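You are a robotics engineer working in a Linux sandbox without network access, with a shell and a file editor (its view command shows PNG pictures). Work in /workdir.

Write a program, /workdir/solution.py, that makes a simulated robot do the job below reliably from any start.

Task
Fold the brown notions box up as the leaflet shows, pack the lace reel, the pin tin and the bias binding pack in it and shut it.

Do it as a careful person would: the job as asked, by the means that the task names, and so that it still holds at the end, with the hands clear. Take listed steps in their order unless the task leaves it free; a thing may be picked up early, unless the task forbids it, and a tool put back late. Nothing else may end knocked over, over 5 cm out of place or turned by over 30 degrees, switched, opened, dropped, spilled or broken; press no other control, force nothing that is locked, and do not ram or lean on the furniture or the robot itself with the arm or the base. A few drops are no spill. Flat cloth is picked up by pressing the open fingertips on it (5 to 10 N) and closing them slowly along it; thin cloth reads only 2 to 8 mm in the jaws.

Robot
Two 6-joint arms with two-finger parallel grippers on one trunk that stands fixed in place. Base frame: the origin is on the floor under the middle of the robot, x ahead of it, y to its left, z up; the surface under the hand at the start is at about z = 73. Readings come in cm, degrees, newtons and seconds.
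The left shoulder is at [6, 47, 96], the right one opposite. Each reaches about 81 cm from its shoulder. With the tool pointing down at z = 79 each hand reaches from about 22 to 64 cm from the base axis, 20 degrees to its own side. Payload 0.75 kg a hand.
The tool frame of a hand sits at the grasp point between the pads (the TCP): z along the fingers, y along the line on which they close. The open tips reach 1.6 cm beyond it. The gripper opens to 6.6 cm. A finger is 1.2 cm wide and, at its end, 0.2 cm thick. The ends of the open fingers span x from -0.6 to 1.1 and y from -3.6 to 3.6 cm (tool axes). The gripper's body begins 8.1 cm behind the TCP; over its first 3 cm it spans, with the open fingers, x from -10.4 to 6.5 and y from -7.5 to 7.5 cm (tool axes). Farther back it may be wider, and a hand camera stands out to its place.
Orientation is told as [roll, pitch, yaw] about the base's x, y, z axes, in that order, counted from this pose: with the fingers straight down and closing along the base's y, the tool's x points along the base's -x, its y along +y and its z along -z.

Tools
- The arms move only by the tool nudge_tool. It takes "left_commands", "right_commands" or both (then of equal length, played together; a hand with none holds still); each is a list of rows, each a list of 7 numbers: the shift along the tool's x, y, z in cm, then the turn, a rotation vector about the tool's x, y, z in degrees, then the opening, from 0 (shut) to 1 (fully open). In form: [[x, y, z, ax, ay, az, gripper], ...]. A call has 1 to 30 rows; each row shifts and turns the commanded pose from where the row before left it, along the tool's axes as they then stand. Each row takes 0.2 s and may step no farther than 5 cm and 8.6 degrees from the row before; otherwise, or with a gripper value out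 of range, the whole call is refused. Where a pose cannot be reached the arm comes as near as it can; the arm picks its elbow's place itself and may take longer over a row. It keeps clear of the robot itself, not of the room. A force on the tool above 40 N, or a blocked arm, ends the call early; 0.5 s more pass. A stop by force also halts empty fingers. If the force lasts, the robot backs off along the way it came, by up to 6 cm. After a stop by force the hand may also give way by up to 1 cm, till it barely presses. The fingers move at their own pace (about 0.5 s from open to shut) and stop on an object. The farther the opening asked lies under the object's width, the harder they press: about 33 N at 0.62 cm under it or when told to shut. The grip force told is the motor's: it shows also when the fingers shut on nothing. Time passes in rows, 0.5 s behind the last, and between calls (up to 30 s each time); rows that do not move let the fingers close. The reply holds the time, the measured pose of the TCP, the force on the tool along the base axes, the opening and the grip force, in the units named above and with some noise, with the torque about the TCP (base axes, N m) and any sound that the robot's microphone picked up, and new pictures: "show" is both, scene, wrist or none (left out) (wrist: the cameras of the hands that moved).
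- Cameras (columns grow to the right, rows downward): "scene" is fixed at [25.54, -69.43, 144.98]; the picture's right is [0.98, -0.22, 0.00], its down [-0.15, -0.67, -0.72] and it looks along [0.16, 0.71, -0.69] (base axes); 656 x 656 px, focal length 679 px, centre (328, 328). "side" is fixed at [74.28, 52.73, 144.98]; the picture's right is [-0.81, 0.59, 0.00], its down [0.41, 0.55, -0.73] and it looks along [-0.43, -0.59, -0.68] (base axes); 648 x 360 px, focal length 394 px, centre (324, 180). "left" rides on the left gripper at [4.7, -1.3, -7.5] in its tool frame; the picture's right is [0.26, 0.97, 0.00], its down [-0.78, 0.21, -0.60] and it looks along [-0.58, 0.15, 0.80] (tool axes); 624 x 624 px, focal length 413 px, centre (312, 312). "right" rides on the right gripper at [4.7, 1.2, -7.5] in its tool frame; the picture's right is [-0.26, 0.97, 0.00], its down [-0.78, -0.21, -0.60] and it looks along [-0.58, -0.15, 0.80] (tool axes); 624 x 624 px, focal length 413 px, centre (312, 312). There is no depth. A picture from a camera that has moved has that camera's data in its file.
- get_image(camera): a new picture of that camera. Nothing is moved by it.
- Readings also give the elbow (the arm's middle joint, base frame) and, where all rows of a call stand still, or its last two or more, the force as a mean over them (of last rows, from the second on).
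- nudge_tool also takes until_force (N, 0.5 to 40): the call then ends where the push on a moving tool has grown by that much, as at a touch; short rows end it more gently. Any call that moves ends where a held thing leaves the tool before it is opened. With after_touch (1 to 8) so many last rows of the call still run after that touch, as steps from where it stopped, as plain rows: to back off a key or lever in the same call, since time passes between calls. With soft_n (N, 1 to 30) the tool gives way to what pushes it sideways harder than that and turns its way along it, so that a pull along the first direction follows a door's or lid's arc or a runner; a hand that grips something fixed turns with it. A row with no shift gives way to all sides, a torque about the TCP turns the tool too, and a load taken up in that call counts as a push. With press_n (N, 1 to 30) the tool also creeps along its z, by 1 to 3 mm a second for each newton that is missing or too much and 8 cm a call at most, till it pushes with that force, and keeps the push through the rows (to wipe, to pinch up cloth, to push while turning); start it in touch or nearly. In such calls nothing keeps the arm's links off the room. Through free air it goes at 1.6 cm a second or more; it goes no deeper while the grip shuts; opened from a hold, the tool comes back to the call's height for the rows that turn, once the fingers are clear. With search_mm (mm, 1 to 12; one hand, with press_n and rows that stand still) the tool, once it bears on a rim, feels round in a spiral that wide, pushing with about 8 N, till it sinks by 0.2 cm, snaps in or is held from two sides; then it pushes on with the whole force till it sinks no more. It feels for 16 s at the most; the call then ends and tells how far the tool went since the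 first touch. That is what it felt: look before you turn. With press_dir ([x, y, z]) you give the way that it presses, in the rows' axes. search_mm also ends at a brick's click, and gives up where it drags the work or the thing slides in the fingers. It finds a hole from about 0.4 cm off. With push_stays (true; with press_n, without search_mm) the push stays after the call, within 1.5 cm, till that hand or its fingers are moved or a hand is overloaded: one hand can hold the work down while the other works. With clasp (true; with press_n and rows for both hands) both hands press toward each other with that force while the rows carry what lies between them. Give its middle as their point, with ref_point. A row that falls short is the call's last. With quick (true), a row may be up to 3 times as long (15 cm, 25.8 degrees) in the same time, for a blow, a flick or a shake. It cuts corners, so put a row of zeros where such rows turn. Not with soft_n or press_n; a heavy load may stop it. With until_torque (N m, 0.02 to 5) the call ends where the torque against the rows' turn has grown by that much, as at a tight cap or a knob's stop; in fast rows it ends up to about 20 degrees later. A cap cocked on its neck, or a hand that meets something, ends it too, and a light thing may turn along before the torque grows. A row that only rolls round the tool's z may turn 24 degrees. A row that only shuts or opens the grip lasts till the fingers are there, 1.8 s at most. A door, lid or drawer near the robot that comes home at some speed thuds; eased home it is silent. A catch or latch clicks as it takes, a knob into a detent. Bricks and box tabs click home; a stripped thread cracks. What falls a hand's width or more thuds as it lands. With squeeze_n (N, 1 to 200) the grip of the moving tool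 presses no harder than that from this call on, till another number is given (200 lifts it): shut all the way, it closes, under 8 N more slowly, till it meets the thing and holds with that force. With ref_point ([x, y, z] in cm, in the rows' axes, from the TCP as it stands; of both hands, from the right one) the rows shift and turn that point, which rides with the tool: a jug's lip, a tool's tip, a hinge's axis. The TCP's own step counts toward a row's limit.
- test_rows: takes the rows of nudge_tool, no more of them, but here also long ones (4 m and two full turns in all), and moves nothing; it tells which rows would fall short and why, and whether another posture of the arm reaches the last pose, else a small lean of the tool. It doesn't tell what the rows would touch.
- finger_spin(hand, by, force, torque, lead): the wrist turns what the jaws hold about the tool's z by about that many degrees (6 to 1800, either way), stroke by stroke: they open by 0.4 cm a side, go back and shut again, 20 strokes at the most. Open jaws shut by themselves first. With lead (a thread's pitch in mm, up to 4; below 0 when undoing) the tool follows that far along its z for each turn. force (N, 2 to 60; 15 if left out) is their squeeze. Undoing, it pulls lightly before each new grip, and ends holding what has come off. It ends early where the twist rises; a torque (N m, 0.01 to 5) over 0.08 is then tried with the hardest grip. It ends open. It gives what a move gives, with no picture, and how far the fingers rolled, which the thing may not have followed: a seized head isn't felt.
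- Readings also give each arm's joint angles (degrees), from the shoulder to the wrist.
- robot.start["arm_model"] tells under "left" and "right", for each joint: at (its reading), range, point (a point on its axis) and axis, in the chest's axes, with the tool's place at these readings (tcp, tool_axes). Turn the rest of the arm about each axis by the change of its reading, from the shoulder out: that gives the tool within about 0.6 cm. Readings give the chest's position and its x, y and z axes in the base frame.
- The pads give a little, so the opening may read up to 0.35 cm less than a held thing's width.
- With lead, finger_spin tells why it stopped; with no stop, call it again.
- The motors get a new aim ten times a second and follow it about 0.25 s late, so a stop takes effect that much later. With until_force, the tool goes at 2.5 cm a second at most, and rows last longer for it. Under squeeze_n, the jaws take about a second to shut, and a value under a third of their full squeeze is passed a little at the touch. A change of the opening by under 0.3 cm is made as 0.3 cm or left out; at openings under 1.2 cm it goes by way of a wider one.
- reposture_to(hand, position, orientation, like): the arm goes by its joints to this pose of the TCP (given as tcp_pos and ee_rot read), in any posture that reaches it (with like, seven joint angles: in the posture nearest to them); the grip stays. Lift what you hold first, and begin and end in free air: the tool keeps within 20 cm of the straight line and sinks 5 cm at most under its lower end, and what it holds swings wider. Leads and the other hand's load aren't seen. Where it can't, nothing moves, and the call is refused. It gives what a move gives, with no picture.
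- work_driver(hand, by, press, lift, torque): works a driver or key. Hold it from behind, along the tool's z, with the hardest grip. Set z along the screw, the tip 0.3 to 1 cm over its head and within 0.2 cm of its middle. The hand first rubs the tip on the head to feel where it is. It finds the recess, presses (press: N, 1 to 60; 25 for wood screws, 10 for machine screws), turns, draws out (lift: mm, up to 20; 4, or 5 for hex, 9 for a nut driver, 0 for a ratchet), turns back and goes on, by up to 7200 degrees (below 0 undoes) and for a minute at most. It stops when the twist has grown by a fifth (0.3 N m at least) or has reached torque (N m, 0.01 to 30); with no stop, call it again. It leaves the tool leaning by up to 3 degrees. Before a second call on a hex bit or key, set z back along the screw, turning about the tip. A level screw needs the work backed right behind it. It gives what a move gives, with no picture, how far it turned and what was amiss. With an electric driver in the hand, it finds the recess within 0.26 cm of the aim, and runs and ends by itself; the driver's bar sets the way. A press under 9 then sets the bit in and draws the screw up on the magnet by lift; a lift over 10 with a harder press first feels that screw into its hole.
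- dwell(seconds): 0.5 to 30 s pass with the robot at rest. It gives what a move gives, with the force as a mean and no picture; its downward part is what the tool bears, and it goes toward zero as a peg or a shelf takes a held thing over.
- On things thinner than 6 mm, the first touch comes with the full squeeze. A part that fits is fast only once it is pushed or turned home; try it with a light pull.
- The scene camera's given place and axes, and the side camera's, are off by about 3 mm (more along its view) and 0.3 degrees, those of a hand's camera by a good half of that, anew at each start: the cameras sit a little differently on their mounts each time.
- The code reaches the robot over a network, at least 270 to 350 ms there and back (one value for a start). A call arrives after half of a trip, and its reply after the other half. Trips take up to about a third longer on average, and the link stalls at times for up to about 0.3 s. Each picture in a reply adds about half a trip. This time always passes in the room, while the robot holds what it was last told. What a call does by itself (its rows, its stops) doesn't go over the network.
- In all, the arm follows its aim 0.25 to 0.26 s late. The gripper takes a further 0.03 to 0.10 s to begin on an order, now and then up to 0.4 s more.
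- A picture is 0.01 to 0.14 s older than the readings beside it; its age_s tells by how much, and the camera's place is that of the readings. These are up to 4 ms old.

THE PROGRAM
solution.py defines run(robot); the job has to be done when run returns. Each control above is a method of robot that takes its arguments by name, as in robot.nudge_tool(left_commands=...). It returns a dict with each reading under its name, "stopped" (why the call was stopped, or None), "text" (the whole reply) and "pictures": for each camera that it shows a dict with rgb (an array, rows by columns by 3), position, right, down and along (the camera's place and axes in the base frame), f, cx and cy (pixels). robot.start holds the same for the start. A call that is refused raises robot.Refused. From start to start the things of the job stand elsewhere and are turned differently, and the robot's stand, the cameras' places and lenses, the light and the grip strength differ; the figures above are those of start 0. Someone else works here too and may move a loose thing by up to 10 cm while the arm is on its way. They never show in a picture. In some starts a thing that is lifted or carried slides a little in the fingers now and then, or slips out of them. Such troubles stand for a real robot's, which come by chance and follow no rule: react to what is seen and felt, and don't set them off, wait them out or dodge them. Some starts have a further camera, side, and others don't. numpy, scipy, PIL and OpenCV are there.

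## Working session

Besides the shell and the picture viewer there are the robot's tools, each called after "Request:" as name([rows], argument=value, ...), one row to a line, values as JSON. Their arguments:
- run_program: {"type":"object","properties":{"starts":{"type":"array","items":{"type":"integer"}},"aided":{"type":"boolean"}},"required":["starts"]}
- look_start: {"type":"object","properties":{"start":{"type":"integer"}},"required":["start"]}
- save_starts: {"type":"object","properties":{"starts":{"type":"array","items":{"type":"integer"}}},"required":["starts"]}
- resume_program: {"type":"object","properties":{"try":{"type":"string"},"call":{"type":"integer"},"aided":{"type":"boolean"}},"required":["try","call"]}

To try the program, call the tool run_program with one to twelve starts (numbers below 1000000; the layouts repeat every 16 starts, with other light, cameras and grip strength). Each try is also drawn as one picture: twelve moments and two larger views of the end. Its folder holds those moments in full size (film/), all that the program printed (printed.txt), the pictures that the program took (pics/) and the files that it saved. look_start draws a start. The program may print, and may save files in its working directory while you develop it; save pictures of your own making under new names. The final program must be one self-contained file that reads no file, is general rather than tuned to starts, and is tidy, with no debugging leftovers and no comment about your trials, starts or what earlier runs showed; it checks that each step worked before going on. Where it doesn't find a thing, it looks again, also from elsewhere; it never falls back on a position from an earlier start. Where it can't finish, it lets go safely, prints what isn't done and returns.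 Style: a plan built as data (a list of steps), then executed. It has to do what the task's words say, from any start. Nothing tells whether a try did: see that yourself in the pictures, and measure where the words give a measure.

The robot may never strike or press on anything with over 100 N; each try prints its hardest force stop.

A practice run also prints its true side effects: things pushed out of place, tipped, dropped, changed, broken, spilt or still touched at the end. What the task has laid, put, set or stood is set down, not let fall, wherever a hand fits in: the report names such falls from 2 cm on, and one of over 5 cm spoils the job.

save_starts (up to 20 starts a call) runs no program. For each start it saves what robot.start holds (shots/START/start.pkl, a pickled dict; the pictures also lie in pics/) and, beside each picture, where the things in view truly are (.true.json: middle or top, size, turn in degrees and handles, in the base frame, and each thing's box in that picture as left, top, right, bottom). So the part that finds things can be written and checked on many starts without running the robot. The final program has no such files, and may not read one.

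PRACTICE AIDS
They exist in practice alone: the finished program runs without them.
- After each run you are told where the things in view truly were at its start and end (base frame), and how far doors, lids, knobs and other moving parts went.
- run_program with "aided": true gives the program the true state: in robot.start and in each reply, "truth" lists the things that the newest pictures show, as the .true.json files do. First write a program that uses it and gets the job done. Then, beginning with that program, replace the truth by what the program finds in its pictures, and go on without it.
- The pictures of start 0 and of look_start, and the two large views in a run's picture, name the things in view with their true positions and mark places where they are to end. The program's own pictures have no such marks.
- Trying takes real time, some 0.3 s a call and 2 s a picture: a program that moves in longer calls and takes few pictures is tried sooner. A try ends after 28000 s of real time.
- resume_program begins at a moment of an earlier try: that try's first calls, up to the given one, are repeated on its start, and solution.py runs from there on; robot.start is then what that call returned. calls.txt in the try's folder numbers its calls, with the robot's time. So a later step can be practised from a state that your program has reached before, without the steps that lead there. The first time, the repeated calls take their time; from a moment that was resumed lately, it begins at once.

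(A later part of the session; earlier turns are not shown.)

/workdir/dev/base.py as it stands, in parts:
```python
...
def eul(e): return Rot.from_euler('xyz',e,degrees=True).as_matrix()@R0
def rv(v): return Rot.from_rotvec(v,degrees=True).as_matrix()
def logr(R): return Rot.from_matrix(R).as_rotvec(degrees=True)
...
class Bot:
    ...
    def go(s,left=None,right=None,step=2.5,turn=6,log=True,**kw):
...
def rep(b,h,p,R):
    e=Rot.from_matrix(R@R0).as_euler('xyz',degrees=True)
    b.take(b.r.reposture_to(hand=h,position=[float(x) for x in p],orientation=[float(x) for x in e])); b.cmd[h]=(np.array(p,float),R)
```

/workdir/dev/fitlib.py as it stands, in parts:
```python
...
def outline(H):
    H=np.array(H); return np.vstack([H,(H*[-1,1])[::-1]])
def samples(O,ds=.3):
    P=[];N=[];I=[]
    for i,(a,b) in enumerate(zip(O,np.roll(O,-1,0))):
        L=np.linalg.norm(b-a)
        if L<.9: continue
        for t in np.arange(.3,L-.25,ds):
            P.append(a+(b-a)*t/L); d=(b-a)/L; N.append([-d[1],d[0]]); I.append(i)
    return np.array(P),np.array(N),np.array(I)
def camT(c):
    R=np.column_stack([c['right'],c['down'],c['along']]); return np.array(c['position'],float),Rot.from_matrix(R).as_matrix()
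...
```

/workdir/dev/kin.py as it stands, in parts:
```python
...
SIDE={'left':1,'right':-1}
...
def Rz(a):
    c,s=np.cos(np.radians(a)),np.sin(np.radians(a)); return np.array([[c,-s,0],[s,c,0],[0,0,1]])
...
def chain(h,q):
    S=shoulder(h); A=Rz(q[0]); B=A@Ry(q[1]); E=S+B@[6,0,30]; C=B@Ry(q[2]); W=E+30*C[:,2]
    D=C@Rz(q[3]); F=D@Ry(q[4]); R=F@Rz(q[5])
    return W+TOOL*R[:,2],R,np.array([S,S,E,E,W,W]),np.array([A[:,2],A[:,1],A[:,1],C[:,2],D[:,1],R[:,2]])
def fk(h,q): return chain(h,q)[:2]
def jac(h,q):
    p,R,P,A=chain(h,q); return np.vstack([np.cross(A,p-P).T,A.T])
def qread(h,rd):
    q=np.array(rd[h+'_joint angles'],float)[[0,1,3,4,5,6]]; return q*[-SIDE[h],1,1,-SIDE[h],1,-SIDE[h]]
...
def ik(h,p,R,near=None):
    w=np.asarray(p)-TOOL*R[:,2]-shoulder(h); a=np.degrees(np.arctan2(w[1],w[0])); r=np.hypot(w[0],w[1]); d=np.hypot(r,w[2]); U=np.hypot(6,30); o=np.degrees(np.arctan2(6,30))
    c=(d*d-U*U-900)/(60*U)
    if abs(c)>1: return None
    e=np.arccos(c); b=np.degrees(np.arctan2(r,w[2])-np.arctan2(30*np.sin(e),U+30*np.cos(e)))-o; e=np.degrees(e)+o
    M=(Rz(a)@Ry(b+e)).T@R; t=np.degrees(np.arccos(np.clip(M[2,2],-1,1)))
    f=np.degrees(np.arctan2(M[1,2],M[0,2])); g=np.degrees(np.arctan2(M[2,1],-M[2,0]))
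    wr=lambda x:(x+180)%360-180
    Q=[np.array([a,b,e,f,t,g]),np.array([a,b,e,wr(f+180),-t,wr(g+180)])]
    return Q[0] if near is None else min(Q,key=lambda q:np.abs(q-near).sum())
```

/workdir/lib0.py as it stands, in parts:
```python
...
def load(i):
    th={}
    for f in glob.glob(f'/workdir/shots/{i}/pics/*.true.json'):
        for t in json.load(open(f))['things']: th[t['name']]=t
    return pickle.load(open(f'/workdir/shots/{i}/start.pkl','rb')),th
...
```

Request:
run_program(starts=[4,9], aided=true)

```text
start 4: the program ran to its end; ended at 240 s after 172 calls; force stops 0; side effects: none; picture: runs/007_start4/film.png
truly, at the start (base frame, cm): brown notions box middle [48.4, -3.0, 73.1], turned 1.0 degrees; lace reel middle [45.0, 33.9, 73.9], turned 116.0 degrees; brown notions box inside top [48.4, -2.8, 73.3], turned 1.0 degrees; pin tin middle [53.8, -30.1, 73.9], turned 74.0 degrees; bias binding pack middle [66.1, 18.0, 73.8], turned 149.0 degrees; brown notions box left front ear middle [37.6, -12.7, 73.1], turned to -0.0 degrees (shut 90.0, open 0.0); brown notions box left side middle [37.4, -3.2, 73.1], turned to 0.0 degrees (shut 90.0, open 0.0); brown notions box left lid wing middle [38.0, 15.2, 73.1], turned to 0.0 degrees (shut 90.0, open 0.0); brown notions box front wall middle [48.7, -12.3, 73.1], turned to -0.0 degrees (shut 90.0, open 0.0); brown notions box wall top middle [48.7, -15.0, 73.1], turned to -0.0 degrees (shut 90.0, open 0.0); brown notions box left back ear middle [37.2, 6.0, 73.1], turned to 0.0 degrees (shut 90.0, open 0.0); brown notions box inner wall middle [48.8, -17.7, 73.1], turned to 0.0 degrees (shut 90.0, open 0.0); brown notions box lid middle [48.0, 15.1, 73.1], turned to -0.0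 degrees (shut 90.0, open 0.0); brown notions box back wall middle [48.2, 6.3, 73.1], turned to -0.0 degrees (shut 90.0, open 0.0); brown notions box lid flap middle [47.8, 23.5, 73.1], turned to 0.0 degrees (shut 90.0, open 0.0); brown notions box right front ear middle [59.7, -12.2, 73.1], turned to -0.0 degrees (shut 90.0, open 0.0)
truly, at the end (base frame, cm): brown notions box middle [48.4, -3.0, 73.1], turned 1.0 degrees; lace reel middle [45.0, 33.9, 73.9], turned 116.0 degrees; brown notions box inside top [48.4, -2.8, 73.3], turned 1.0 degrees; pin tin middle [53.8, -30.1, 73.9], turned 74.0 degrees; bias binding pack middle [66.1, 18.0, 73.8], turned 149.0 degrees; brown notions box left side middle [37.4, -3.2, 73.1], turned to 0.0 degrees (shut 90.0, open 0.0); brown notions box left back ear middle [37.2, 6.0, 73.1], turned to 0.0 degrees (shut 90.0, open 0.0); brown notions box left front ear middle [37.6, -12.7, 73.1], turned to -0.0 degrees (shut 90.0, open 0.0); brown notions box back wall middle [48.2, 6.3, 73.1], turned to -0.0 degrees (shut 90.0, open 0.0); brown notions box left lid wing middle [38.0, 15.2, 73.1], turned to 0.0 degrees (shut 90.0, open 0.0); brown notions box front wall middle [48.7, -12.3, 73.1], turned to -0.0 degrees (shut 90.0, open 0.0); brown notions box lid middle [48.0, 15.1, 73.1], turned to -0.0 degrees (shut 90.0, open 0.0); brown notions box wall top middle [48.7, -15.0, 73.1], turned to -0.0 degrees (shut 90.0, open 0.0); brown notions box inner wall middle [48.8, -17.7, 73.1], turned to 0.0 degrees (shut 90.0, open 0.0); brown notions box right side middle [59.5, -2.7, 73.1], turned to 0.0 degrees (shut 90.0, open 0.0); brown notions box right back ear middle [59.3, 6.6, 73.1], turned to 0.0 degrees (shut 90.0, open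 0.0)
truly, parts that move: brown notions box left front ear turns from 90 (shut) to 0 (open) degrees: -0 at the start, -0 to -0 on the way, -0 at the end; brown notions box left side turns from 90 (shut) to 0 (open) degrees: 0 at the start, 0 to 0 on the way, 0 at the end; brown notions box left lid wing turns from 90 (shut) to 0 (open) degrees: 0 at the start, 0 to 0 on the way, 0 at the end; brown notions box front wall turns from 90 (shut) to 0 (open) degrees: -0 at the start, -0 to -0 on the way, -0 at the end; brown notions box wall top turns from 90 (shut) to 0 (open) degrees: -0 at the start, -0 to -0 on the way, -0 at the end; brown notions box left back ear turns from 90 (shut) to 0 (open) degrees: 0 at the start, 0 to 0 on the way, 0 at the end; brown notions box inner wall turns from 90 (shut) to 0 (open) degrees: 0 at the start, 0 to 0 on the way, 0 at the end; brown notions box lid turns from 90 (shut) to 0 (open) degrees: -0 at the start, -0 to -0 on the way, -0 at the end
[48.4 -3.  73.1]

start 9: the program ran to its end; ended at 229 s after 172 calls; force stops 0; side effects: none; picture: runs/007_start9/film.png
truly, at the start (base frame, cm): brown notions box middle [44.6, -11.6, 73.1], turned 3.0 degrees; lace reel middle [44.2, 34.4, 73.9], turned -4.0 degrees; brown notions box inside top [44.6, -11.4, 73.3], turned 3.0 degrees; pin tin middle [34.6, -34.6, 73.9], turned 95.0 degrees; bias binding pack middle [32.8, 25.2, 73.8], turned -43.0 degrees; brown notions box left front ear middle [34.0, -21.6, 73.1], turned to -0.0 degrees (shut 90.0, open 0.0); brown notions box left side middle [33.5, -12.1, 73.1], turned to 0.0 degrees (shut 90.0, open 0.0); brown notions box front wall middle [45.0, -20.9, 73.1], turned to -0.0 degrees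 (shut 90.0, open 0.0); brown notions box wall top middle [45.1, -23.6, 73.1], turned to -0.0 degrees (shut 90.0, open 0.0); brown notions box inner wall middle [45.3, -26.3, 73.1], turned to 0.0 degrees (shut 90.0, open 0.0); brown notions box lid flap middle [43.4, 14.9, 73.1], turned to 0.0 degrees (shut 90.0, open 0.0); brown notions box left back ear middle [33.1, -2.8, 73.1], turned to 0.0 degrees (shut 90.0, open 0.0); brown notions box back wall middle [44.2, -2.3, 73.1], turned to -0.0 degrees (shut 90.0, open 0.0); brown notions box left lid wing middle [33.8, 6.4, 73.1], turned to 0.0 degrees (shut 90.0, open 0.0); brown notions box lid middle [43.8, 6.5, 73.1], turned to -0.0 degrees (shut 90.0, open 0.0); brown notions box right front ear middle [56.1, -20.6, 73.1], turned to -0.0 degrees (shut 90.0, open 0.0)
truly, at the end (base frame, cm): brown notions box middle [44.6, -11.6, 73.1], turned 3.0 degrees; lace reel middle [44.2, 34.4, 73.9], turned -4.0 degrees; brown notions box inside top [44.6, -11.4, 73.3], turned 3.0 degrees; pin tin middle [34.6, -34.6, 73.9], turned 95.0 degrees; bias binding pack middle [32.8, 25.2, 73.8], turned -43.0 degrees; brown notions box lid middle [43.8, 6.5, 73.1], turned to -0.0 degrees (shut 90.0, open 0.0); brown notions box back wall middle [44.2, -2.3, 73.1], turned to -0.0 degrees (shut 90.0, open 0.0); brown notions box left lid wing middle [33.8, 6.4, 73.1], turned to 0.0 degrees (shut 90.0, open 0.0); brown notions box left back ear middle [33.1, -2.8, 73.1], turned to 0.0 degrees (shut 90.0, open 0.0); brown notions box lid flap middle [43.4, 14.9, 73.1], turned to 0.0 degrees (shut 90.0, open 0.0); brown notions box right lid wing middle [53.8, 7.3, 73.1], turned to 0.0 degrees (shut 90.0, open 0.0); brown notions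 box right back ear middle [55.2, -1.8, 73.1], turned to 0.0 degrees (shut 90.0, open 0.0); brown notions box left side middle [33.5, -12.1, 73.1], turned to 0.0 degrees (shut 90.0, open 0.0); brown notions box right side middle [55.6, -11.1, 73.1], turned to 0.0 degrees (shut 90.0, open 0.0); brown notions box front wall middle [45.0, -20.9, 73.1], turned to -0.0 degrees (shut 90.0, open 0.0); brown notions box left front ear middle [34.0, -21.6, 73.1], turned to -0.0 degrees (shut 90.0, open 0.0)
truly, parts that move: brown notions box left front ear turns from 90 (shut) to 0 (open) degrees: -0 at the start, -0 to -0 on the way, -0 at the end; brown notions box left side turns from 90 (shut) to 0 (open) degrees: 0 at the start, 0 to 0 on the way, 0 at the end; brown notions box front wall turns from 90 (shut) to 0 (open) degrees: -0 at the start, -0 to -0 on the way, -0 at the end; brown notions box wall top turns from 90 (shut) to 0 (open) degrees: -0 at the start, -0 to -0 on the way, -0 at the end; brown notions box inner wall turns from 90 (shut) to 0 (open) degrees: 0 at the start, 0 to 0 on the way, 0 at the end; brown notions box lid flap turns from 90 (shut) to 0 (open) degrees: 0 at the start, 0 to 0 on the way, 0 at the end; brown notions box left back ear turns from 90 (shut) to 0 (open) degrees: 0 at the start, 0 to 0 on the way, 0 at the end; brown notions box back wall turns from 90 (shut) to 0 (open) degrees: -0 at the start, -0 to -0 on the way, -0 at the end
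[ 44.6 -11.6  73.1]
```

```bash
cd /workdir; cat > dev/an1.py <<'E'
import sys;sys.path.insert(0,'dev')
from kin import *;from base import *
for st in(4,9):
  th,L=pickle.load(open(f'runs/007_start{st}/log.pkl','rb'))
  for h in SIDE:
    rows=[];prev=None
    for d in L:
        if d['h']!=h: continue
        q=qread(h,d['rd']);qc=ik(h,*d['cmd'])
        if d['kind']=='move': rows.append((q-prev[0],qc-q,q,d))
        if d['kind']=='still' and st==4 and h=='right': print('still',q-prev[0],qc-q)
        prev=(q,qc)
    dq=np.array([r[0] for r in rows]);e=np.array([r[1] for r in rows])
    print(st,h)
    for j in range(6):
        P=e[dq[:,j]>.25,j];N=e[dq[:,j]<-.25,j];Z=e[abs(dq[:,j])<.15,j]
        print('  j',j,'pos %.2f±%.2f'%(P.mean(),P.std()),'neg %.2f±%.2f'%(N.mean(),N.std()),len(P),len(N),len(Z))
    # torque from readings vs error
    T=[]
    for r in rows:
        rd=r[3]['rd'];J=jac(h,r[2]);J[:3]/=100;T.append(J.T@np.r_[rd[h+'_ft_force'],rd[h+'_torque']])
    T=np.array(T)
    print('  k Nm/deg',np.array([np.polyfit(e[:,j],T[:,j],1) for j in range(6)]).T.round(3).tolist(),[np.corrcoef(e[:,j],T[:,j])[0,1].round(2).item() for j in range(6)])
    if st==4 and h=='right':
        for r in rows[:15]: print(r[2][1:3],r[0],r[1])
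E
python3 dev/an1.py
```

```text
4 left
  j 0 pos 0.16±0.08 neg -0.15±0.07 14 12 9
  j 1 pos -0.46±0.35 neg -2.16±0.17 6 4 23
  j 2 pos -0.15±0.26 neg -0.69±0.30 10 14 7
  j 3 pos 0.19±0.18 neg -0.17±0.13 17 11 6
  j 4 pos 0.08±0.19 neg -0.27±0.31 14 19 2
  j 5 pos 0.12±0.18 neg -0.22±0.15 14 15 3
  k Nm/deg [[-0.674, -2.06, -3.563, -0.507, 0.981, -0.046], [0.048, -2.198, -1.373, -0.03, -0.069, -0.011]] [-0.34, -0.8, -0.78, -0.42, 0.32, -0.22]
still [0.  0.  0.  0.  0.1 0. ] [ 0.03 -0.87 -0.56 -0.19  0.04  0.16]
still [ 0.  -0.1 -0.1  0.1  0.  -0.1] [ 0.04 -1.68 -0.23 -0.05 -0.49  0.25]
still [ 0.   0.  -0.2  0.   0.  -0.1] [-0.3  -1.29 -0.56 -0.02 -0.28 -0.14]
still [0. 0. 0. 0. 0. 0.] [-0.3  -0.75 -0.49  0.51  0.11 -0.01]
still [0. 0. 0. 0. 0. 0.] [ 0.22 -1.04 -0.19  0.21 -0.47  0.12]
still [ 0.  -0.1  0.   0.   0.3  0. ] [-0.21 -1.85 -0.47  0.22  0.17  0.43]
still [0.  0.  0.  0.2 0.  0.1] [ 0.09 -1.74 -0.23 -0.11 -0.08  0.14]
4 right
  j 0 pos 0.09±0.07 neg -0.15±0.08 11 12 6
  j 1 pos -0.65±0.43 neg -1.89±0.19 5 7 20
  j 2 pos -0.12±0.27 neg -0.65±0.19 8 8 16
  j 3 pos 0.23±0.21 neg -0.12±0.18 16 15 3
  j 4 pos 0.16±0.23 neg -0.28±0.14 15 12 5
  j 5 pos 0.11±0.25 neg -0.06±0.19 18 14 2
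  k Nm/deg [[0.045, -1.238, -3.239, -0.361, -0.723, -0.032], [0.028, -0.864, -0.907, 0.052, -0.133, -0.006]] [0.01, -0.66, -0.59, -0.41, -0.15, -0.14]
[41. 59.] [ 1.3  0.   0.  -1.9  2.2 -1.5] [ 0.05 -1.8  -0.13 -0.3   0.47 -0.27]
[41.2 59.2] [-2.   0.2  0.2  3.4  1.1  4.2] [-0.05 -0.51  0.06  0.07  0.25  0.32]
[41.6 59. ] [ 2.   0.4 -0.2 -0.9 -6.6 -5.4] [ 0.12 -1.49 -0.22 -0.27 -0.25 -0.1 ]
[41.5 59.1] [-1.5 -0.1  0.1 -0.4  2.5  1.3] [-0.08 -0.82 -0.01 -0.15 -0.28  0.58]
[41.5 59. ] [ 0.   0.  -0.1 -0.6  0.6  2. ] [ 0.03 -0.87 -0.56 -0.19  0.14  0.16]
[ 19.4 110.8] [ 0.6  0.  -0.1  1.7 -3.8  2.7] [ 0.11 -1.41 -0.62  0.26 -0.22  0.15]
[ 19.3 110.8] [-0.8 -0.1  0.   0.8  7.2 -3.5] [-0.09 -0.77 -0.43 -0.21  0.22  0.2 ]
[ 19.4 112.7] [-1.2  0.1  1.9 -2.4 -4.1  0.7] [-0.2  -0.24  0.02  0.03 -0.27 -0.15]
[ 19.5 111.1] [ 2.   0.1 -1.6 -0.1  1.3 -0.2] [ 0.1  -1.38 -0.69  0.01  0.08  0.02]
[ 19.3 111. ] [ 0.  -0.2 -0.1  0.7  0.  -0.4] [ 0.04 -1.78 -0.33  0.05 -0.49  0.15]
[29.7 84.7] [-0.2 -0.7  0.1  0.9  0.2  3.2] [-0.25 -1.84 -0.22  0.17  0.6   0.17]
[28.9 84.8] [-0.2 -0.8  0.1 -1.7  0.8 -3.6] [-0.27 -1.99  0.11 -0.01 -0.13 -0.25]
[30.3 85.5] [ 0.3  1.4  0.7 -1.3 -0.4  0.3] [ 0.08 -0.41  0.02 -0.17 -0.16  0.09]
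[29.6 85.6] [ 0.  -0.7  0.1  2.8 -1.2  0.9] [-0.24 -1.73 -0.83  0.28 -0.13 -0.2 ]
[29.6 85.3] [-0.3  0.  -0.3  0.2 -0.4 -0.9] [-0.3  -1.29 -0.76 -0.02 -0.28 -0.24]
9 left
  j 0 pos 0.10±0.09 neg -0.13±0.06 12 14 7
  j 1 pos -0.44±0.17 neg -2.15±0.17 6 3 24
  j 2 pos -0.18±0.29 neg -0.84±0.33 9 13 9
  j 3 pos 0.19±0.19 neg -0.26±0.17 15 12 4
  j 4 pos 0.25±0.22 neg -0.19±0.21 17 15 3
  j 5 pos 0.14±0.15 neg -0.22±0.17 17 14 3
  k Nm/deg [[-0.532, -1.49, -3.578, -0.452, -2.55, -0.047], [0.086, -1.657, -2.146, -0.001, -0.376, -0.008]] [-0.11, -0.56, -0.63, -0.5, -0.4, -0.28]
9 right
  j 0 pos 0.17±0.08 neg -0.13±0.10 13 14 8
  j 1 pos -0.31±0.25 neg -1.76±0.31 6 5 20
  j 2 pos 0.22±0.20 neg -0.48±0.26 10 9 13
  j 3 pos 0.07±0.29 neg -0.13±0.29 18 15 2
  j 4 pos 0.07±0.19 neg -0.39±0.22 17 13 4
  j 5 pos 0.22±0.27 neg -0.03±0.26 14 14 2
  k Nm/deg [[-0.103, -1.13, -3.043, -0.227, -0.121, -0.036], [-0.043, -0.834, -0.444, 0.018, -0.093, 0.004]] [-0.03, -0.68, -0.69, -0.25, -0.03, -0.19]
```

```bash
cd /workdir; cat > dev/an2.py <<'E'
import sys;sys.path.insert(0,'dev')
from kin import *;from base import *;from fit0 import *
D=[]
for st in(4,9):
  th,L=pickle.load(open(f'runs/007_start{st}/log.pkl','rb'))
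  # box pose from all part centres
  M={'box':(0,0),'front wall':(0,-9.3),'back wall':(0,9.3),'lid':(0,18.1),'inner wall':(0,-14.75),'left side':(-11.05,0),'lid flap':(0,26.5),'wall top':(0,-12.05)}
  A=np.array([M[k] for k in M if k in th]);B=np.array([th[k]['centre'][:2] for k in M if k in th])
  r=least_squares(lambda x:(A@Rz(x[2])[:2,:2].T+x[:2]-B).ravel(),[0,0,0]).x; print(r)
  for d in L:
    if d['im'] is None: continue
    x,(p,R),ok,res,I=fit(d['im'],r[:2],r[2],z=73.3)
    D.append(dict(st=st,h=d['h'],im=d['im'],p=p,R=R,rd=d['rd'],box=r,n=ok.sum(),med=np.median(abs(res)),cmd=d['cmd']))
print([(int(d['n']),round(float(d['med']),2)) for d in D])
pickle.dump(D,open('tmp/D.pkl','wb'))
s=40;U,V=np.meshgrid(np.arange(-15,15,1/s),np.arange(30,-19,-1/s));S=[]
for d in D:
    if d['med']>.35: continue
    P=np.stack([U,V,U*0],-1)@Rz(d['box'][2]).T+[*d['box'][:2],73.3]
    q=pr(d['im'],d['p'],d['R'],P).astype(np.float32); a=cv2.remap(d['im']['rgb'],q[...,0],q[...,1],cv2.INTER_LINEAR)
    g=a[...,0].astype(np.float16); g[a.max(2)<70]=np.nan; S.append(g); 
m=np.nanmedian(np.array(S[:24]),0); np.save('tmp/med.npy',m)
im=cv2.cvtColor(np.nan_to_num(m).astype(np.uint8),cv2.COLOR_GRAY2RGB)
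O=outline(HALF); cv2.polylines(im,[np.int32(np.c_[O[:,0]+15,30-O[:,1]]*s*16)],True,(255,0,0),1,cv2.LINE_AA,4)
Image.fromarray(np.rot90(im[:,:640])).save('tmp/a.png')
E
python3 dev/an2.py 2>&1 | grep -v Warn
```

```text
[48.43 -2.98  1.37]
[ 44.59 -11.59   2.57]
[(366, 0.48), (201, 0.46), (295, 0.36), (117, 0.28), (256, 0.26), (284, 0.35), (250, 0.36), (181, 0.02), (340, 0.34), (291, 0.36), (216, 0.06), (229, 0.42), (207, 0.46), (155, 0.44), (243, 0.35), (209, 0.29), (272, 0.48), (119, 0.23), (187, 0.17), (211, 0.31), (203, 0.35), (231, 0.06), (121, 0.19), (235, 0.44), (287, 0.48), (229, 0.43), (261, 0.35), (219, 0.45), (286, 0.45), (214, 0.46), (219, 0.37), (206, 0.07), (197, 0.3), (278, 0.42), (212, 0.26), (250, 0.19), (196, 0.43), (244, 0.36), (213, 0.41), (233, 0.27), (274, 0.38), (179, 0.35), (222, 0.49), (173, 0.28), (152, 0.05), (241, 0.49), (250, 0.45), (120, 0.39), (292, 0.48), (278, 0.47), (267, 0.46), (245, 0.27), (228, 0.38), (236, 0.48), (187, 0.37), (194, 0.29)]
```

View /workdir/tmp/a.png

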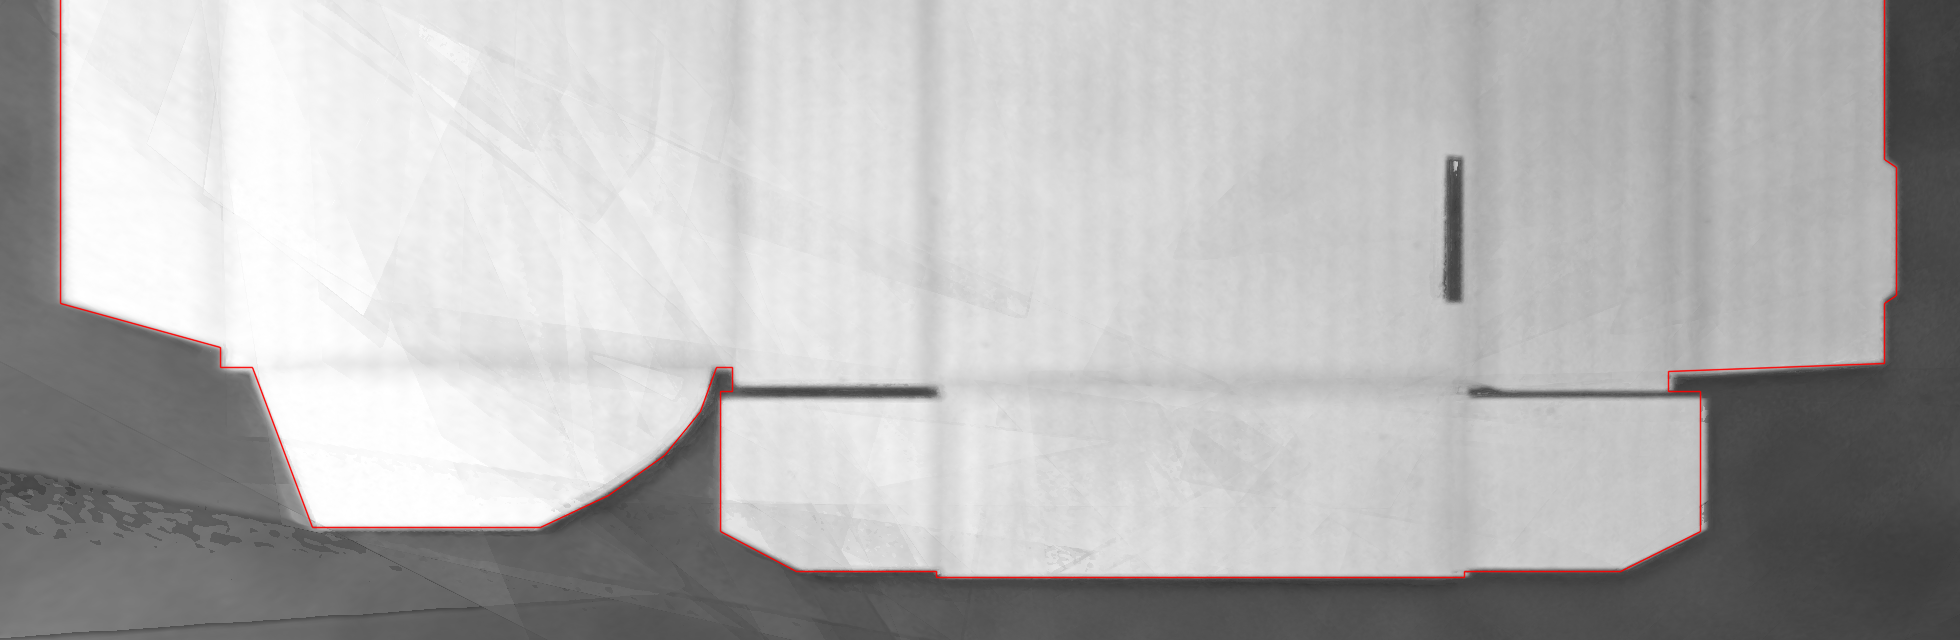

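```bash
cd /workdir; python3 -c "
from PIL import Image
a=Image.open('runs/006_start4/pics/009_right.png').crop((130,110,430,410)).resize((600,600),Image.LANCZOS)
b=Image.open('runs/004_start4/pics/018_right.png').crop((130,110,530,510)).resize((600,600),Image.LANCZOS)
c=Image.open('runs/004_start4/pics/034_right.png').crop((0,50,400,450)).resize((600,600),Image.LANCZOS)
o=Image.new('RGB',(1800,600));o.paste(a,(0,0));o.paste(b,(600,0));o.paste(c,(1200,0));o.point(lambda v:int(255*(v/255)**.7)).save('tmp/a.png')"
```

```text
(no output)
```

View /workdir/tmp/a.png

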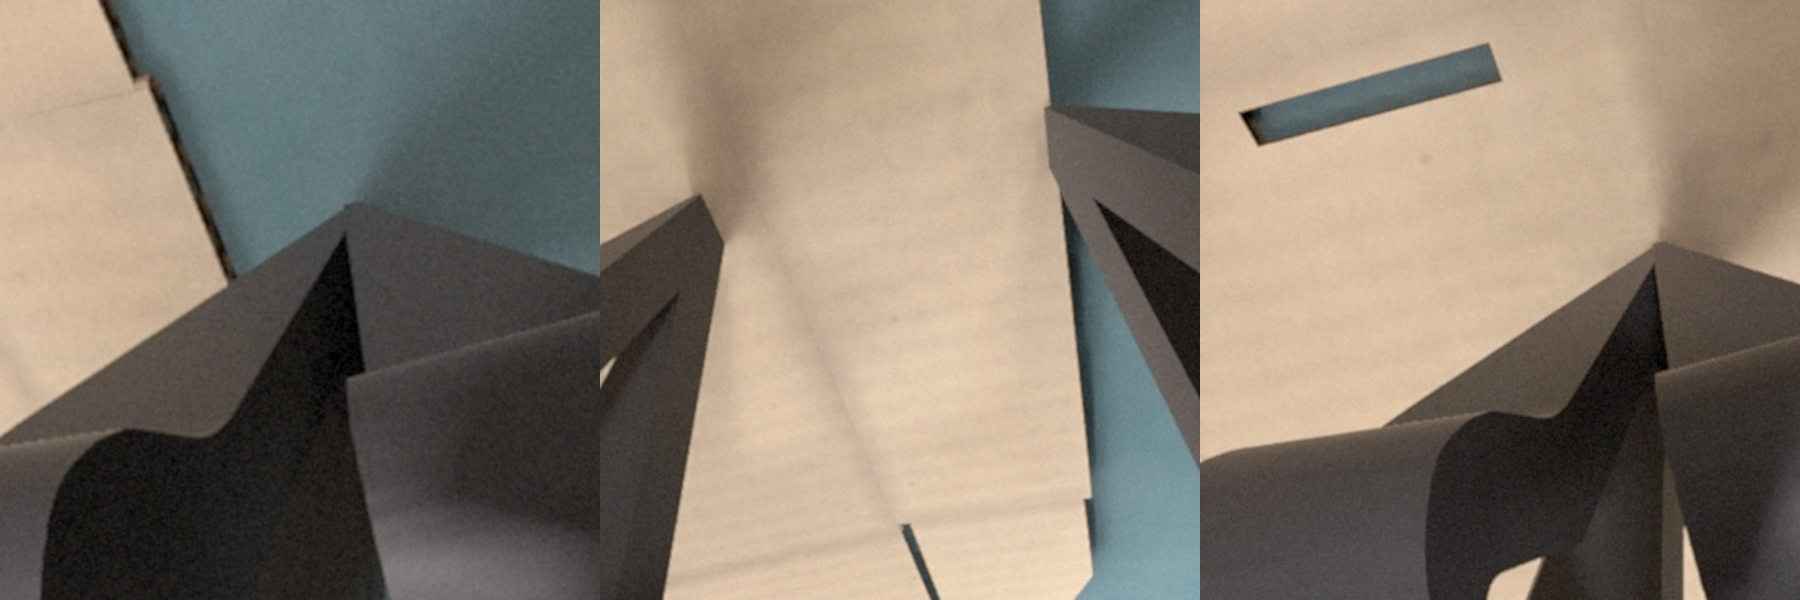

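```bash
cd /workdir; cat > dev/an3.py <<'E'
import sys;sys.path.insert(0,'dev')
from kin import *;from base import *;from fit0 import *
D=pickle.load(open('tmp/D.pkl','rb'))
def edges(d,H,rad=3):
    c=d['im'];P,N,I=samples(outline(H),.25);B=Rz(d['box'][2])
    W=np.c_[P,np.zeros(len(P))]@B.T+[*d['box'][:2],73.3];WN=np.c_[N,np.zeros(len(P))]@B.T
    q=pr(c,d['p'],d['R'],W);T=np.cross(WN,[0,0,1]);t=pr(c,d['p'],d['R'],W+.05*T)-q;n0=pr(c,d['p'],d['R'],W+.05*WN)-q
    n=np.c_[t[:,1],-t[:,0]];n/=np.linalg.norm(n,axis=1)[:,None];n*=np.sign((n*n0).sum(1))[:,None]
    G=cv2.GaussianBlur(c['rgb'].astype(np.float32),(0,0),.6)
    s=np.arange(-rad-6,rad+6.01,.25);S=q[:,None]+n[:,None]*s[None,:,None]
    sm=lambda A:map_coordinates(A,[S[...,1],S[...,0]],order=1,cval=np.nan)
    r=sm(G[...,0]);g=sm(G[...,1]);bl=sm(G[...,2]);k=np.arange(24,len(s)-24)
    gr=np.nan_to_num(r[:,k-2]-r[:,k+2]);ok=(r[:,8]-bl[:,8]>10)&(g[:,-1]-r[:,-1]>6)&(gr.max(1)>12)&(((W-d['p'])@d['R'])[:,2]>3)
    w=np.clip(gr-.5*gr.max(1)[:,None],0,None);off=(w*s[k]).sum(1)/(w.sum(1)+1e-9)
    return P[ok],N[ok],I[ok],W[ok],WN[ok],(q+n*off[:,None])[ok],n[ok]
H=np.array(HALF);nH=len(H);O=outline(H);delta=np.zeros(nH*2)
def eid(I): return np.where(I<nH-1,I,np.where(I==nH-1,nH-1,np.where(I==2*nH-1,nH,2*nH-2-I)))
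for it in range(4):
    A=[];Y=[]
    for d in D:
        P,N,I,W,WN,e,n=edges(d,H);E=eid(I);W2=W+WN*delta[E][:,None];c=d['im']
        f=lambda x:((pr(c,d['p']+x[:3],rv(x[3:])@d['R'],W2)-e)*n).sum(1)
        r=least_squares(f,np.zeros(6),loss='cauchy',f_scale=.3);x=r.x;res=f(x)
        d['p']=d['p']+x[:3];d['R']=rv(x[3:])@d['R'];d['med']=np.median(abs(res));d['obs']=(W2,e,n,res)
        J=np.array([(f(np.eye(6)[k]*1e-4+x*0)-f(x*0))/1e-4 for k in range(6)]).T
        g=((pr(c,d['p'],d['R'],W2+.01*WN)-pr(c,d['p'],d['R'],W2))*n).sum(1)/.01
        M=np.zeros((len(E),2*nH));M[np.arange(len(E)),E]=g;w=1/np.sqrt(1+(res/.3)**2)
        J*=w[:,None];M*=w[:,None];Q=np.linalg.qr(J)[0];A.append(M-Q@(Q.T@M));Y.append(-(res*w-Q@(Q.T@(res*w))))
        d['sd']=np.sqrt(np.diag(np.linalg.inv(J.T@J)))*.3
    A=np.vstack(A+[np.eye(2*nH)*10]);Y=np.concatenate(Y+[-delta*10]);delta+=np.linalg.lstsq(A,Y,rcond=None)[0]
    print(np.median([d['med'] for d in D]))
for i in range(nH+1):
    if abs(delta[i])>1e-4: print(O[i if i<nH else -1],O[(i+1) if i<nH else 0],round(delta[i],3),end=' | ')
pickle.dump(D,open('tmp/D2.pkl','wb'))
print()
# error model
def grav(h,q):
    p,R,P,A=chain(h,q);ms=[(1,(P[1]+P[2])/2,.8),(2,(P[2]+P[4])/2,.7),(4,P[4]+R[:,2]*7,.9)];t=np.zeros(6)
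    for j in range(6):
        for k,c,m in ms:
            if j<=k or k==4: t[j]+=np.cross((c-P[j])/100,[0,0,-9.81*m])@A[j]
    return t
for d in D:
    h=d['h'];d['q']=qread(h,d['rd']);p0,Rc=camT(d['im']);d['T0']=(p0,Rc);d['g']=grav(h,d['q']);d['e']=ik(h,*d['cmd'])-d['q']
def resid(G,x,use):
    out=[]
    for d in G:
        h=d['h'];dq=x[:6].copy()
        if use>0: dq+=x[12:18]*d['g']
        if use>1: dq+=x[18:24]*np.tanh(d['g']/.1)
        p,R=fk(h,d['q']);p2,R2=fk(h,d['q']+dq);p0,Rc=d['T0']
        pc=p2+R2@(R.T@(p0-p)+x[6:9]);Rc2=R2@rv(x[9:12])@R.T@Rc
        W,e,n,res=d['obs'];k=abs(res)<.6
        out.append(((pr(d['im'],pc,Rc2,W[k])-e[k])*n[k]).sum(1)[::4])
    return out
for st in(4,9):
  for h in SIDE:
    G=[d for d in D if d['st']==st and d['h']==h and d['med']<.3]
    for use in(0,1,2):
        r=least_squares(lambda x:np.r_[np.concatenate(resid(G,x,use)),x[:6]/1,x[6:9]/.07,x[9:12]/.07,x[12:]*1],np.zeros(24),loss='soft_l1');x=r.x
        print(st,h,len(G),use,'rms',np.array([np.sqrt(np.mean(a*a)) for a in resid(G,x,use)]).round(1) if use else '','\n   off',x[:6],'cam',x[6:12],'sag',x[12:18],'play',x[18:24])
E
python3 dev/an3.py 2>&1 | grep -v Warn
```

```text
0.17372934559660297
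0.08167893431771109
0.07653634545563795
0.07450256610466453
[ 6.6 28.5] [ 7.7 24.5] -0.013 | [ 8.2 23.7] [12.2 22.2] 0.049 | [12.2 22.2] [12.2 16.5] 0.011 | [12.2 16.5] [11.4 14.8] -0.076 | [11.4 14.8] [10.4 13.4] -0.089 | [10.4 13.4] [ 9.3 12.5] -0.045 | [ 9.3 12.5] [ 8.2 12.1] -0.064 | [ 8.8 12. ] [12.3 12. ] 0.03 | [12.3 12. ] [13.3 10.1] -0.046 | [13.3 10.1] [13.3  6.6] -0.037 | [13.45  6.6 ] [13.45 -6.6 ] 0.001 | [13.3 -6.6] [ 13.3 -10.5] -0.043 | [ 13.3 -10.5] [ 12.3 -12.5] 0.033 | [ 12.3 -12.5] [  8.8 -12.5] 0.151 | [  8.3 -11.7] [  8.1 -17.1] 0.052 | [  8.1 -17.1] [  6.6 -17.1] -0.01 | [  6.4 -17.4] [  3.2 -17.4] -0.01 | [  3.  -17.1] [ -3.  -17.1] -0.008 | [-6.6 28.5] [ 6.6 28.5] -0.089 | 
4 left 14 0 rms  
   off [-0.9  -0.23  0.47  0.1  -2.12 -0.9 ] cam [ 0.1  -0.14 -0.43  0.28  0.01 -0.  ] sag [0. 0. 0. 0. 0. 0.] play [0. 0. 0. 0. 0. 0.]
4 left 14 1 rms [0.6 0.7 0.6 1.1 1.4 0.7 0.3 0.7 1.1 0.8 0.8 0.4 0.5 1.1] 
   off [-1.   -0.84  0.09  0.3  -2.09 -1.06] cam [ 0.09 -0.13 -0.33  0.34 -0.08  0.  ] sag [-0.    0.06  0.14  0.15 -0.73  0.  ] play [0. 0. 0. 0. 0. 0.]
4 left 14 2 rms [0.5 0.6 0.6 1.3 1.3 0.8 0.4 0.6 0.8 0.8 0.8 0.5 0.5 1.1] 
   off [-1.   -0.44 -0.03  0.3  -2.09 -1.06] cam [ 0.1  -0.12 -0.36  0.36 -0.1   0.  ] sag [-0.    0.07  0.18  0.43 -1.5  -0.  ] play [ 0.   -0.44 -0.03 -0.09  0.14  0.  ]
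4 right 14 0 rms  
   off [-0.88  0.3  -0.42  0.36  2.1   0.16] cam [-0.3  -0.2   0.07  0.23  0.33  0.  ] sag [0. 0. 0. 0. 0. 0.] play [0. 0. 0. 0. 0. 0.]
4 right 14 1 rms [0.5 0.9 0.6 0.7 0.6 0.9 0.6 0.7 0.7 0.7 1.  0.7 1.5 1.5] 
   off [-0.89  0.61 -0.37  0.39  2.12  0.1 ] cam [-0.27 -0.24  0.13  0.2   0.25  0.  ] sag [ 0.   -0.04 -0.02  0.1   0.15  0.  ] play [0. 0. 0. 0. 0. 0.]
4 right 14 2 rms [0.4 1.  0.6 0.5 0.6 0.8 0.6 0.9 0.7 0.7 1.  0.6 1.5 1.5] 
   off [-0.89  0.24 -0.09  0.39  2.11  0.11] cam [-0.3  -0.23  0.15  0.24  0.27  0.  ] sag [-0.   -0.03 -0.06 -0.41 -0.16 -0.  ] play [-0.    0.24 -0.09  0.13  0.05  0.  ]
9 left 14 0 rms  
   off [ 0.59 -0.13  0.33 -1.18  0.07  1.61] cam [ 0.08 -0.03 -0.17 -0.19  0.26  0.  ] sag [0. 0. 0. 0. 0. 0.] play [0. 0. 0. 0. 0. 0.]
9 left 14 1 rms [0.4 0.3 0.6 0.4 0.3 0.3 0.6 0.4 0.4 0.4 0.5 0.9 0.8 0.5] 
   off [ 0.56 -0.09  0.59 -1.15  0.07  1.55] cam [ 0.11 -0.03 -0.32 -0.2   0.2   0.  ] sag [ 0.    0.02 -0.11 -0.56 -0.05  0.  ] play [0. 0. 0. 0. 0. 0.]
9 left 14 2 rms [0.4 0.3 0.6 0.4 0.3 0.3 0.6 0.4 0.4 0.4 0.5 0.9 0.8 0.5] 
   off [ 0.56 -0.04  0.29 -1.15  0.07  1.55] cam [ 0.11 -0.03 -0.32 -0.2   0.19  0.  ] sag [-0.    0.02 -0.11 -0.51 -0.03 -0.  ] play [-0.   -0.04  0.29 -0.01 -0.    0.  ]
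9 right 14 0 rms  
   off [ 1.1   0.01  0.17 -2.07 -1.11  2.33] cam [-0.02 -0.01 -0.23 -0.27  0.    0.  ] sag [0. 0. 0. 0. 0. 0.] play [0. 0. 0. 0. 0. 0.]
9 right 14 1 rms [0.6 0.4 0.5 0.5 0.4 0.4 0.5 0.3 0.4 0.4 0.5 0.5 0.6 0.7] 
   off [ 1.12 -0.46  0.25 -2.14 -1.13  2.38] cam [-0.04 -0.   -0.14 -0.27  0.04  0.  ] sag [0.   0.04 0.02 0.48 0.14 0.  ] play [0. 0. 0. 0. 0. 0.]
9 right 14 2 rms [0.5 0.4 0.4 0.5 0.5 0.4 0.6 0.3 0.4 0.3 0.4 0.4 0.5 0.8] 
   off [ 1.12 -0.21  0.11 -2.15 -1.13  2.38] cam [-0.03  0.   -0.13 -0.27  0.02  0.  ] sag [ 0.    0.04  0.02  0.59 -0.39  0.  ] play [-0.   -0.21  0.11 -0.03  0.11  0.  ]
```

```bash
cd /workdir; sed -i 's/\[6,0,30\]/[5.955,0,30]/; s/np.hypot(6,30)/np.hypot(5.955,30)/; s/np.arctan2(6,30)/np.arctan2(5.955,30)/' dev/kin.py
cat > dev/an1.py <<'E'
import sys;sys.path.insert(0,'dev')
from kin import *;from base import *
def qfuse(h,rd):
    q=qread(h,rd);p,R=fk(h,q);J=jac(h,q);J[:3]*=np.pi/180
    A=np.vstack([J[:3]/.012,J[3:]/.03,np.eye(6)/.03]);y=np.r_[(rd[h+'_tcp_pos']-p)/.012,logr(eul(rd[h+'_ee_rot'])@R.T)/.03,np.zeros(6)]
    return q+np.linalg.lstsq(A,y,rcond=None)[0]
def grav(h,q):
    p,R,P,A=chain(h,q);ms=[(1,(P[1]+P[2])/2,.8),(2,(P[2]+P[4])/2,.7),(4,P[4]+R[:,2]*7,.9)];t=np.zeros(6)
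    for j in range(6):
        for k,c,m in ms:
            if j<=k or k==4: t[j]+=np.cross((c-P[j])/100,[0,0,-9.81*m])@A[j]
    return t
for st in(4,9):
  th,L=pickle.load(open(f'runs/007_start{st}/log.pkl','rb'))
  for h in SIDE:
    rows=[];prev=None
    for d in L:
        if d['h']!=h: continue
        q=qfuse(h,d['rd']);qc=ik(h,*d['cmd'])
        if prev is not None and d['kind']!='still': rows.append((q-prev[0],qc-q,q,grav(h,q),d['kind']=='rep'))
        prev=(q,qc)
    dq,e,Q,g,rp=[np.array([r[i] for r in rows]) for i in range(5)]
    print(st,h)
    for j in range(6):
        k=abs(dq[:,j])>.3;s=np.sign(dq[k,j]);A=np.c_[s*0+1,g[k,j],s,s*abs(g[k,j]),s*rp[k]];x=np.linalg.lstsq(A,e[k,j],rcond=None)[0]
        print('  j',j,k.sum(),x,'res %.2f'%np.std(e[k,j]-A@x),'g',g[:,j].min().round(1),g[:,j].max().round(1))
    if st==9 and h=='left':
        for j in(1,2,4):
            k=np.where(abs(dq[:,j])>.3)[0];k=k[np.lexsort((g[k,j],np.sign(dq[k,j])))]
            print(j,' '.join(f"{g[i,j]:.1f}:{dq[i,j]:+.1f}:{e[i,j]:.2f}" for i in k))
E
python3 dev/an1.py
```

```text
4 left
  j 0 39 [ 0.01  0.    0.16  0.   -0.08] res 0.09 g 0.0 0.0
  j 1 23 [-0.42 -0.1   0.32  0.07 -0.09] res 0.20 g 6.7 9.3
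  j 2 36 [-0.42 -0.02  0.61 -0.09  0.15] res 0.26 g 3.4 3.9
  j 3 39 [ 0.01 -0.86  0.15  0.11 -0.06] res 0.12 g -0.3 0.3
  j 4 47 [-0.07  0.08  0.2  -0.16  0.09] res 0.25 g -0.1 0.3
  j 5 42 [-0.05  0.    0.17 -0.    0.05] res 0.17 g -0.0 0.0
4 right
  j 0 37 [-0.01  0.    0.13  0.   -0.03] res 0.08 g 0.0 0.0
  j 1 26 [ 0.15 -0.18  0.54  0.02  0.12] res 0.18 g 5.9 9.1
  j 2 28 [ 0.75 -0.36  1.19 -0.29 -0.03] res 0.19 g 2.9 3.9
  j 3 45 [ -3.14 -42.09   4.8  -31.01 -17.82] res 24.26 g -0.3 0.4
  j 4 41 [  2.78 -73.49   4.94 -97.3   -4.28] res 9.94 g -0.2 0.2
  j 5 44 [ -4.08   0.     0.36   0.   -13.17] res 25.85 g -0.0 0.0
9 left
  j 0 39 [-0.01  0.    0.12  0.   -0.13] res 0.09 g 0.0 0.0
  j 1 21 [-0.97 -0.03  0.96 -0.01 -0.01] res 0.15 g 7.6 9.2
  j 2 35 [ 5.85 -1.78  0.84 -0.15  0.06] res 0.30 g 3.5 3.8
  j 3 40 [-0.04 -0.73  0.21 -0.04 -0.04] res 0.13 g -0.3 0.3
  j 4 45 [ 0.04  0.12  0.22  0.27 -0.05] res 0.21 g -0.1 0.2
  j 5 45 [-0.03  0.    0.17  0.    0.04] res 0.16 g -0.0 0.0
1 7.6:-1.4:-2.24 7.6:-20.5:-1.95 8.2:-6.6:-2.26 8.3:-14.6:-2.22 8.4:-0.7:-1.83 8.8:-1.5:-2.14 8.8:-1.4:-1.99 9.0:-3.7:-2.24 7.6:+0.6:-0.43 8.5:+12.1:-0.47 8.5:+4.2:-0.33 8.6:+1.5:-0.27 8.8:+0.3:-0.21 8.9:+35.3:-0.15 8.9:+0.7:-0.11 8.9:+0.5:-0.47 9.0:+0.8:-0.60 9.0:+5.7:-0.47 9.0:+13.8:-0.63 9.2:+4.7:-0.41 9.2:+0.3:-0.52
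2 3.5:-16.5:-0.44 3.5:-1.6:-0.69 3.6:-1.2:-1.12 3.6:-13.1:-0.91 3.6:-0.6:-0.45 3.6:-0.3:-1.08 3.6:-0.5:-0.89 3.6:-0.3:-1.48 3.6:-3.1:-0.79 3.6:-9.1:-0.49 3.6:-23.7:-0.77 3.7:-1.5:-0.83 3.7:-1.7:-0.80 3.7:-0.4:-0.86 3.7:-0.9:-1.16 3.7:-1.5:-0.97 3.7:-0.4:-0.80 3.7:-54.8:-1.52 3.8:-0.9:-0.55 3.8:-1.7:-1.69 3.5:+24.1:0.18 3.5:+1.3:-0.19 3.5:+0.3:-0.49 3.5:+0.9:-0.20 3.5:+10.8:0.25 3.5:+2.5:-0.09 3.6:+1.6:0.22 3.6:+6.8:-0.03 3.6:+26.0:-0.24 3.6:+3.3:-0.52 3.6:+1.4:-0.74 3.7:+1.6:-0.39 3.7:+16.2:-0.18 3.7:+1.8:-0.70 3.7:+6.1:0.08
4 -0.1:-1.6:-0.03 -0.0:-3.3:-0.12 -0.0:-7.6:-0.20 -0.0:-1.3:-0.17 -0.0:-3.6:-0.56 -0.0:-1.7:0.05 0.0:-2.0:-0.09 0.0:-1.7:0.02 0.0:-3.0:-0.36 0.0:-2.0:-0.15 0.1:-2.3:-0.09 0.1:-2.1:-0.04 0.1:-1.1:-0.40 0.1:-25.8:-0.05 0.1:-22.6:-0.20 0.1:-4.0:-0.39 0.1:-1.4:0.25 0.1:-7.5:-0.01 0.1:-10.7:-0.46 0.1:-2.8:-0.46 0.1:-0.8:-0.16 0.2:-20.7:-0.38 -0.1:+13.2:0.01 -0.1:+0.6:0.20 -0.1:+1.9:0.14 -0.1:+19.4:0.22 -0.1:+6.0:0.38 -0.1:+2.1:-0.04 -0.0:+0.9:0.23 -0.0:+25.4:0.01 -0.0:+1.8:0.51 -0.0:+2.2:0.14 -0.0:+0.5:0.64 -0.0:+0.3:-0.01 0.0:+3.2:0.03 0.0:+2.7:0.66 0.0:+4.4:0.24 0.0:+1.2:0.37 0.0:+3.5:0.19 0.0:+2.4:0.47 0.1:+1.1:0.08 0.1:+11.9:0.45 0.1:+3.8:0.16 0.1:+1.6:0.67 0.1:+0.8:0.19
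9 right
  j 0 40 [ 0.01  0.    0.14  0.   -0.01] res 0.08 g 0.0 0.0
  j 1 25 [ 0.1  -0.17  0.39  0.05  0.  ] res 0.10 g 4.3 8.4
  j 2 33 [-0.35  0.02  0.63 -0.09  0.  ] res 0.20 g 2.4 3.6
  j 3 47 [ -2.13 -25.71   0.38   1.26 -15.04] res 24.64 g -0.3 0.3
  j 4 44 [ 1.53 -6.04 -5.04 29.72 -7.89] res 15.75 g -0.3 0.2
  j 5 42 [ 4.35  0.    0.13 -0.   12.93] res 26.39 g -0.0 0.0
```

```bash
cd /workdir; cat >> dev/kin.py <<'E'
def qfuse(h,rd):
    q=qread(h,rd);p,R=fk(h,q);J=jac(h,q);J[:3]*=np.pi/180
    A=np.vstack([J[:3]/.012,J[3:]/.03,np.eye(6)/.03]);y=np.r_[(rd[h+'_tcp_pos']-p)/.012,logr(eul(rd[h+'_ee_rot'])@R.T)/.03,np.zeros(6)]
    return q+np.linalg.lstsq(A,y,rcond=None)[0]
E
sed -i '1a from base import eul,logr  #X' dev/kin.py
cat > mk.sh <<'E'
#!/bin/bash
cd /workdir; cat dev/base.py dev/kin.py "$@" | grep -v '#X$' > solution.py
E
chmod +x mk.sh
cat > dev/e5.py <<'E'
def run(robot):
    b=Bot(robot); log=[]; h='right'
    rep(b,'left',[28,38,100],eul([0,0,0]))
    q=np.array([40,35,75,10,55,30.]); rep(b,h,*fk(h,q)); print(qread(h,b.rd))
    for sg,n in((1,30),(-1,30),(1,30)):
        for i in range(n):
            q=q+sg*np.array([.3,.3,-.35,.4,.5,.4]); b.go(right=[fk(h,q)],log=0); log.append((q,dict((k,v) for k,v in b.rd.items() if k.startswith(h))))
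    for i in range(8):
        b.go(right=[(None,None)],log=0); log.append((q,dict((k,v) for k,v in b.rd.items() if k.startswith(h))))
    pickle.dump(log,open('log.pkl','wb'))
E
./mk.sh dev/e5.py
cat > plot.py <<'E'
import numpy as np,cv2
from PIL import Image
def plots(panels,W=500,H=250,cols=3,out='/workdir/tmp/a.png'):
    ims=[]
    for title,series in panels:
        im=np.full((H,W,3),255,np.uint8);X=np.concatenate([s[0] for s in series]);Y=np.concatenate([s[1] for s in series])
        x0,x1,y0,y1=X.min(),X.max()+1e-9,Y.min(),Y.max()+1e-9
        for k,(x,y) in enumerate(series):
            P=np.c_[10+(np.array(x)-x0)/(x1-x0)*(W-20),H-10-(np.array(y)-y0)/(y1-y0)*(H-35)].astype(np.int32);c=[(200,0,0),(0,140,0),(0,0,220),(0,0,0),(200,120,0),(160,0,160)][k%6]
            cv2.polylines(im,[P],False,c,1,cv2.LINE_AA)
            for p in P: cv2.circle(im,tuple(map(int,p)),2,c,-1)
        cv2.putText(im,f'{title} x[{x0:.1f},{x1:.1f}] y[{y0:.2f},{y1:.2f}]',(5,15),0,.45,(0,0,0),1);cv2.rectangle(im,(0,0),(W-1,H-1),(99,99,99));ims.append(im)
    while len(ims)%cols: ims.append(ims[0]*0)
    Image.fromarray(np.vstack([np.hstack(ims[i:i+cols]) for i in range(0,len(ims),cols)])).save(out)
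E
```

```text
(no output)
```

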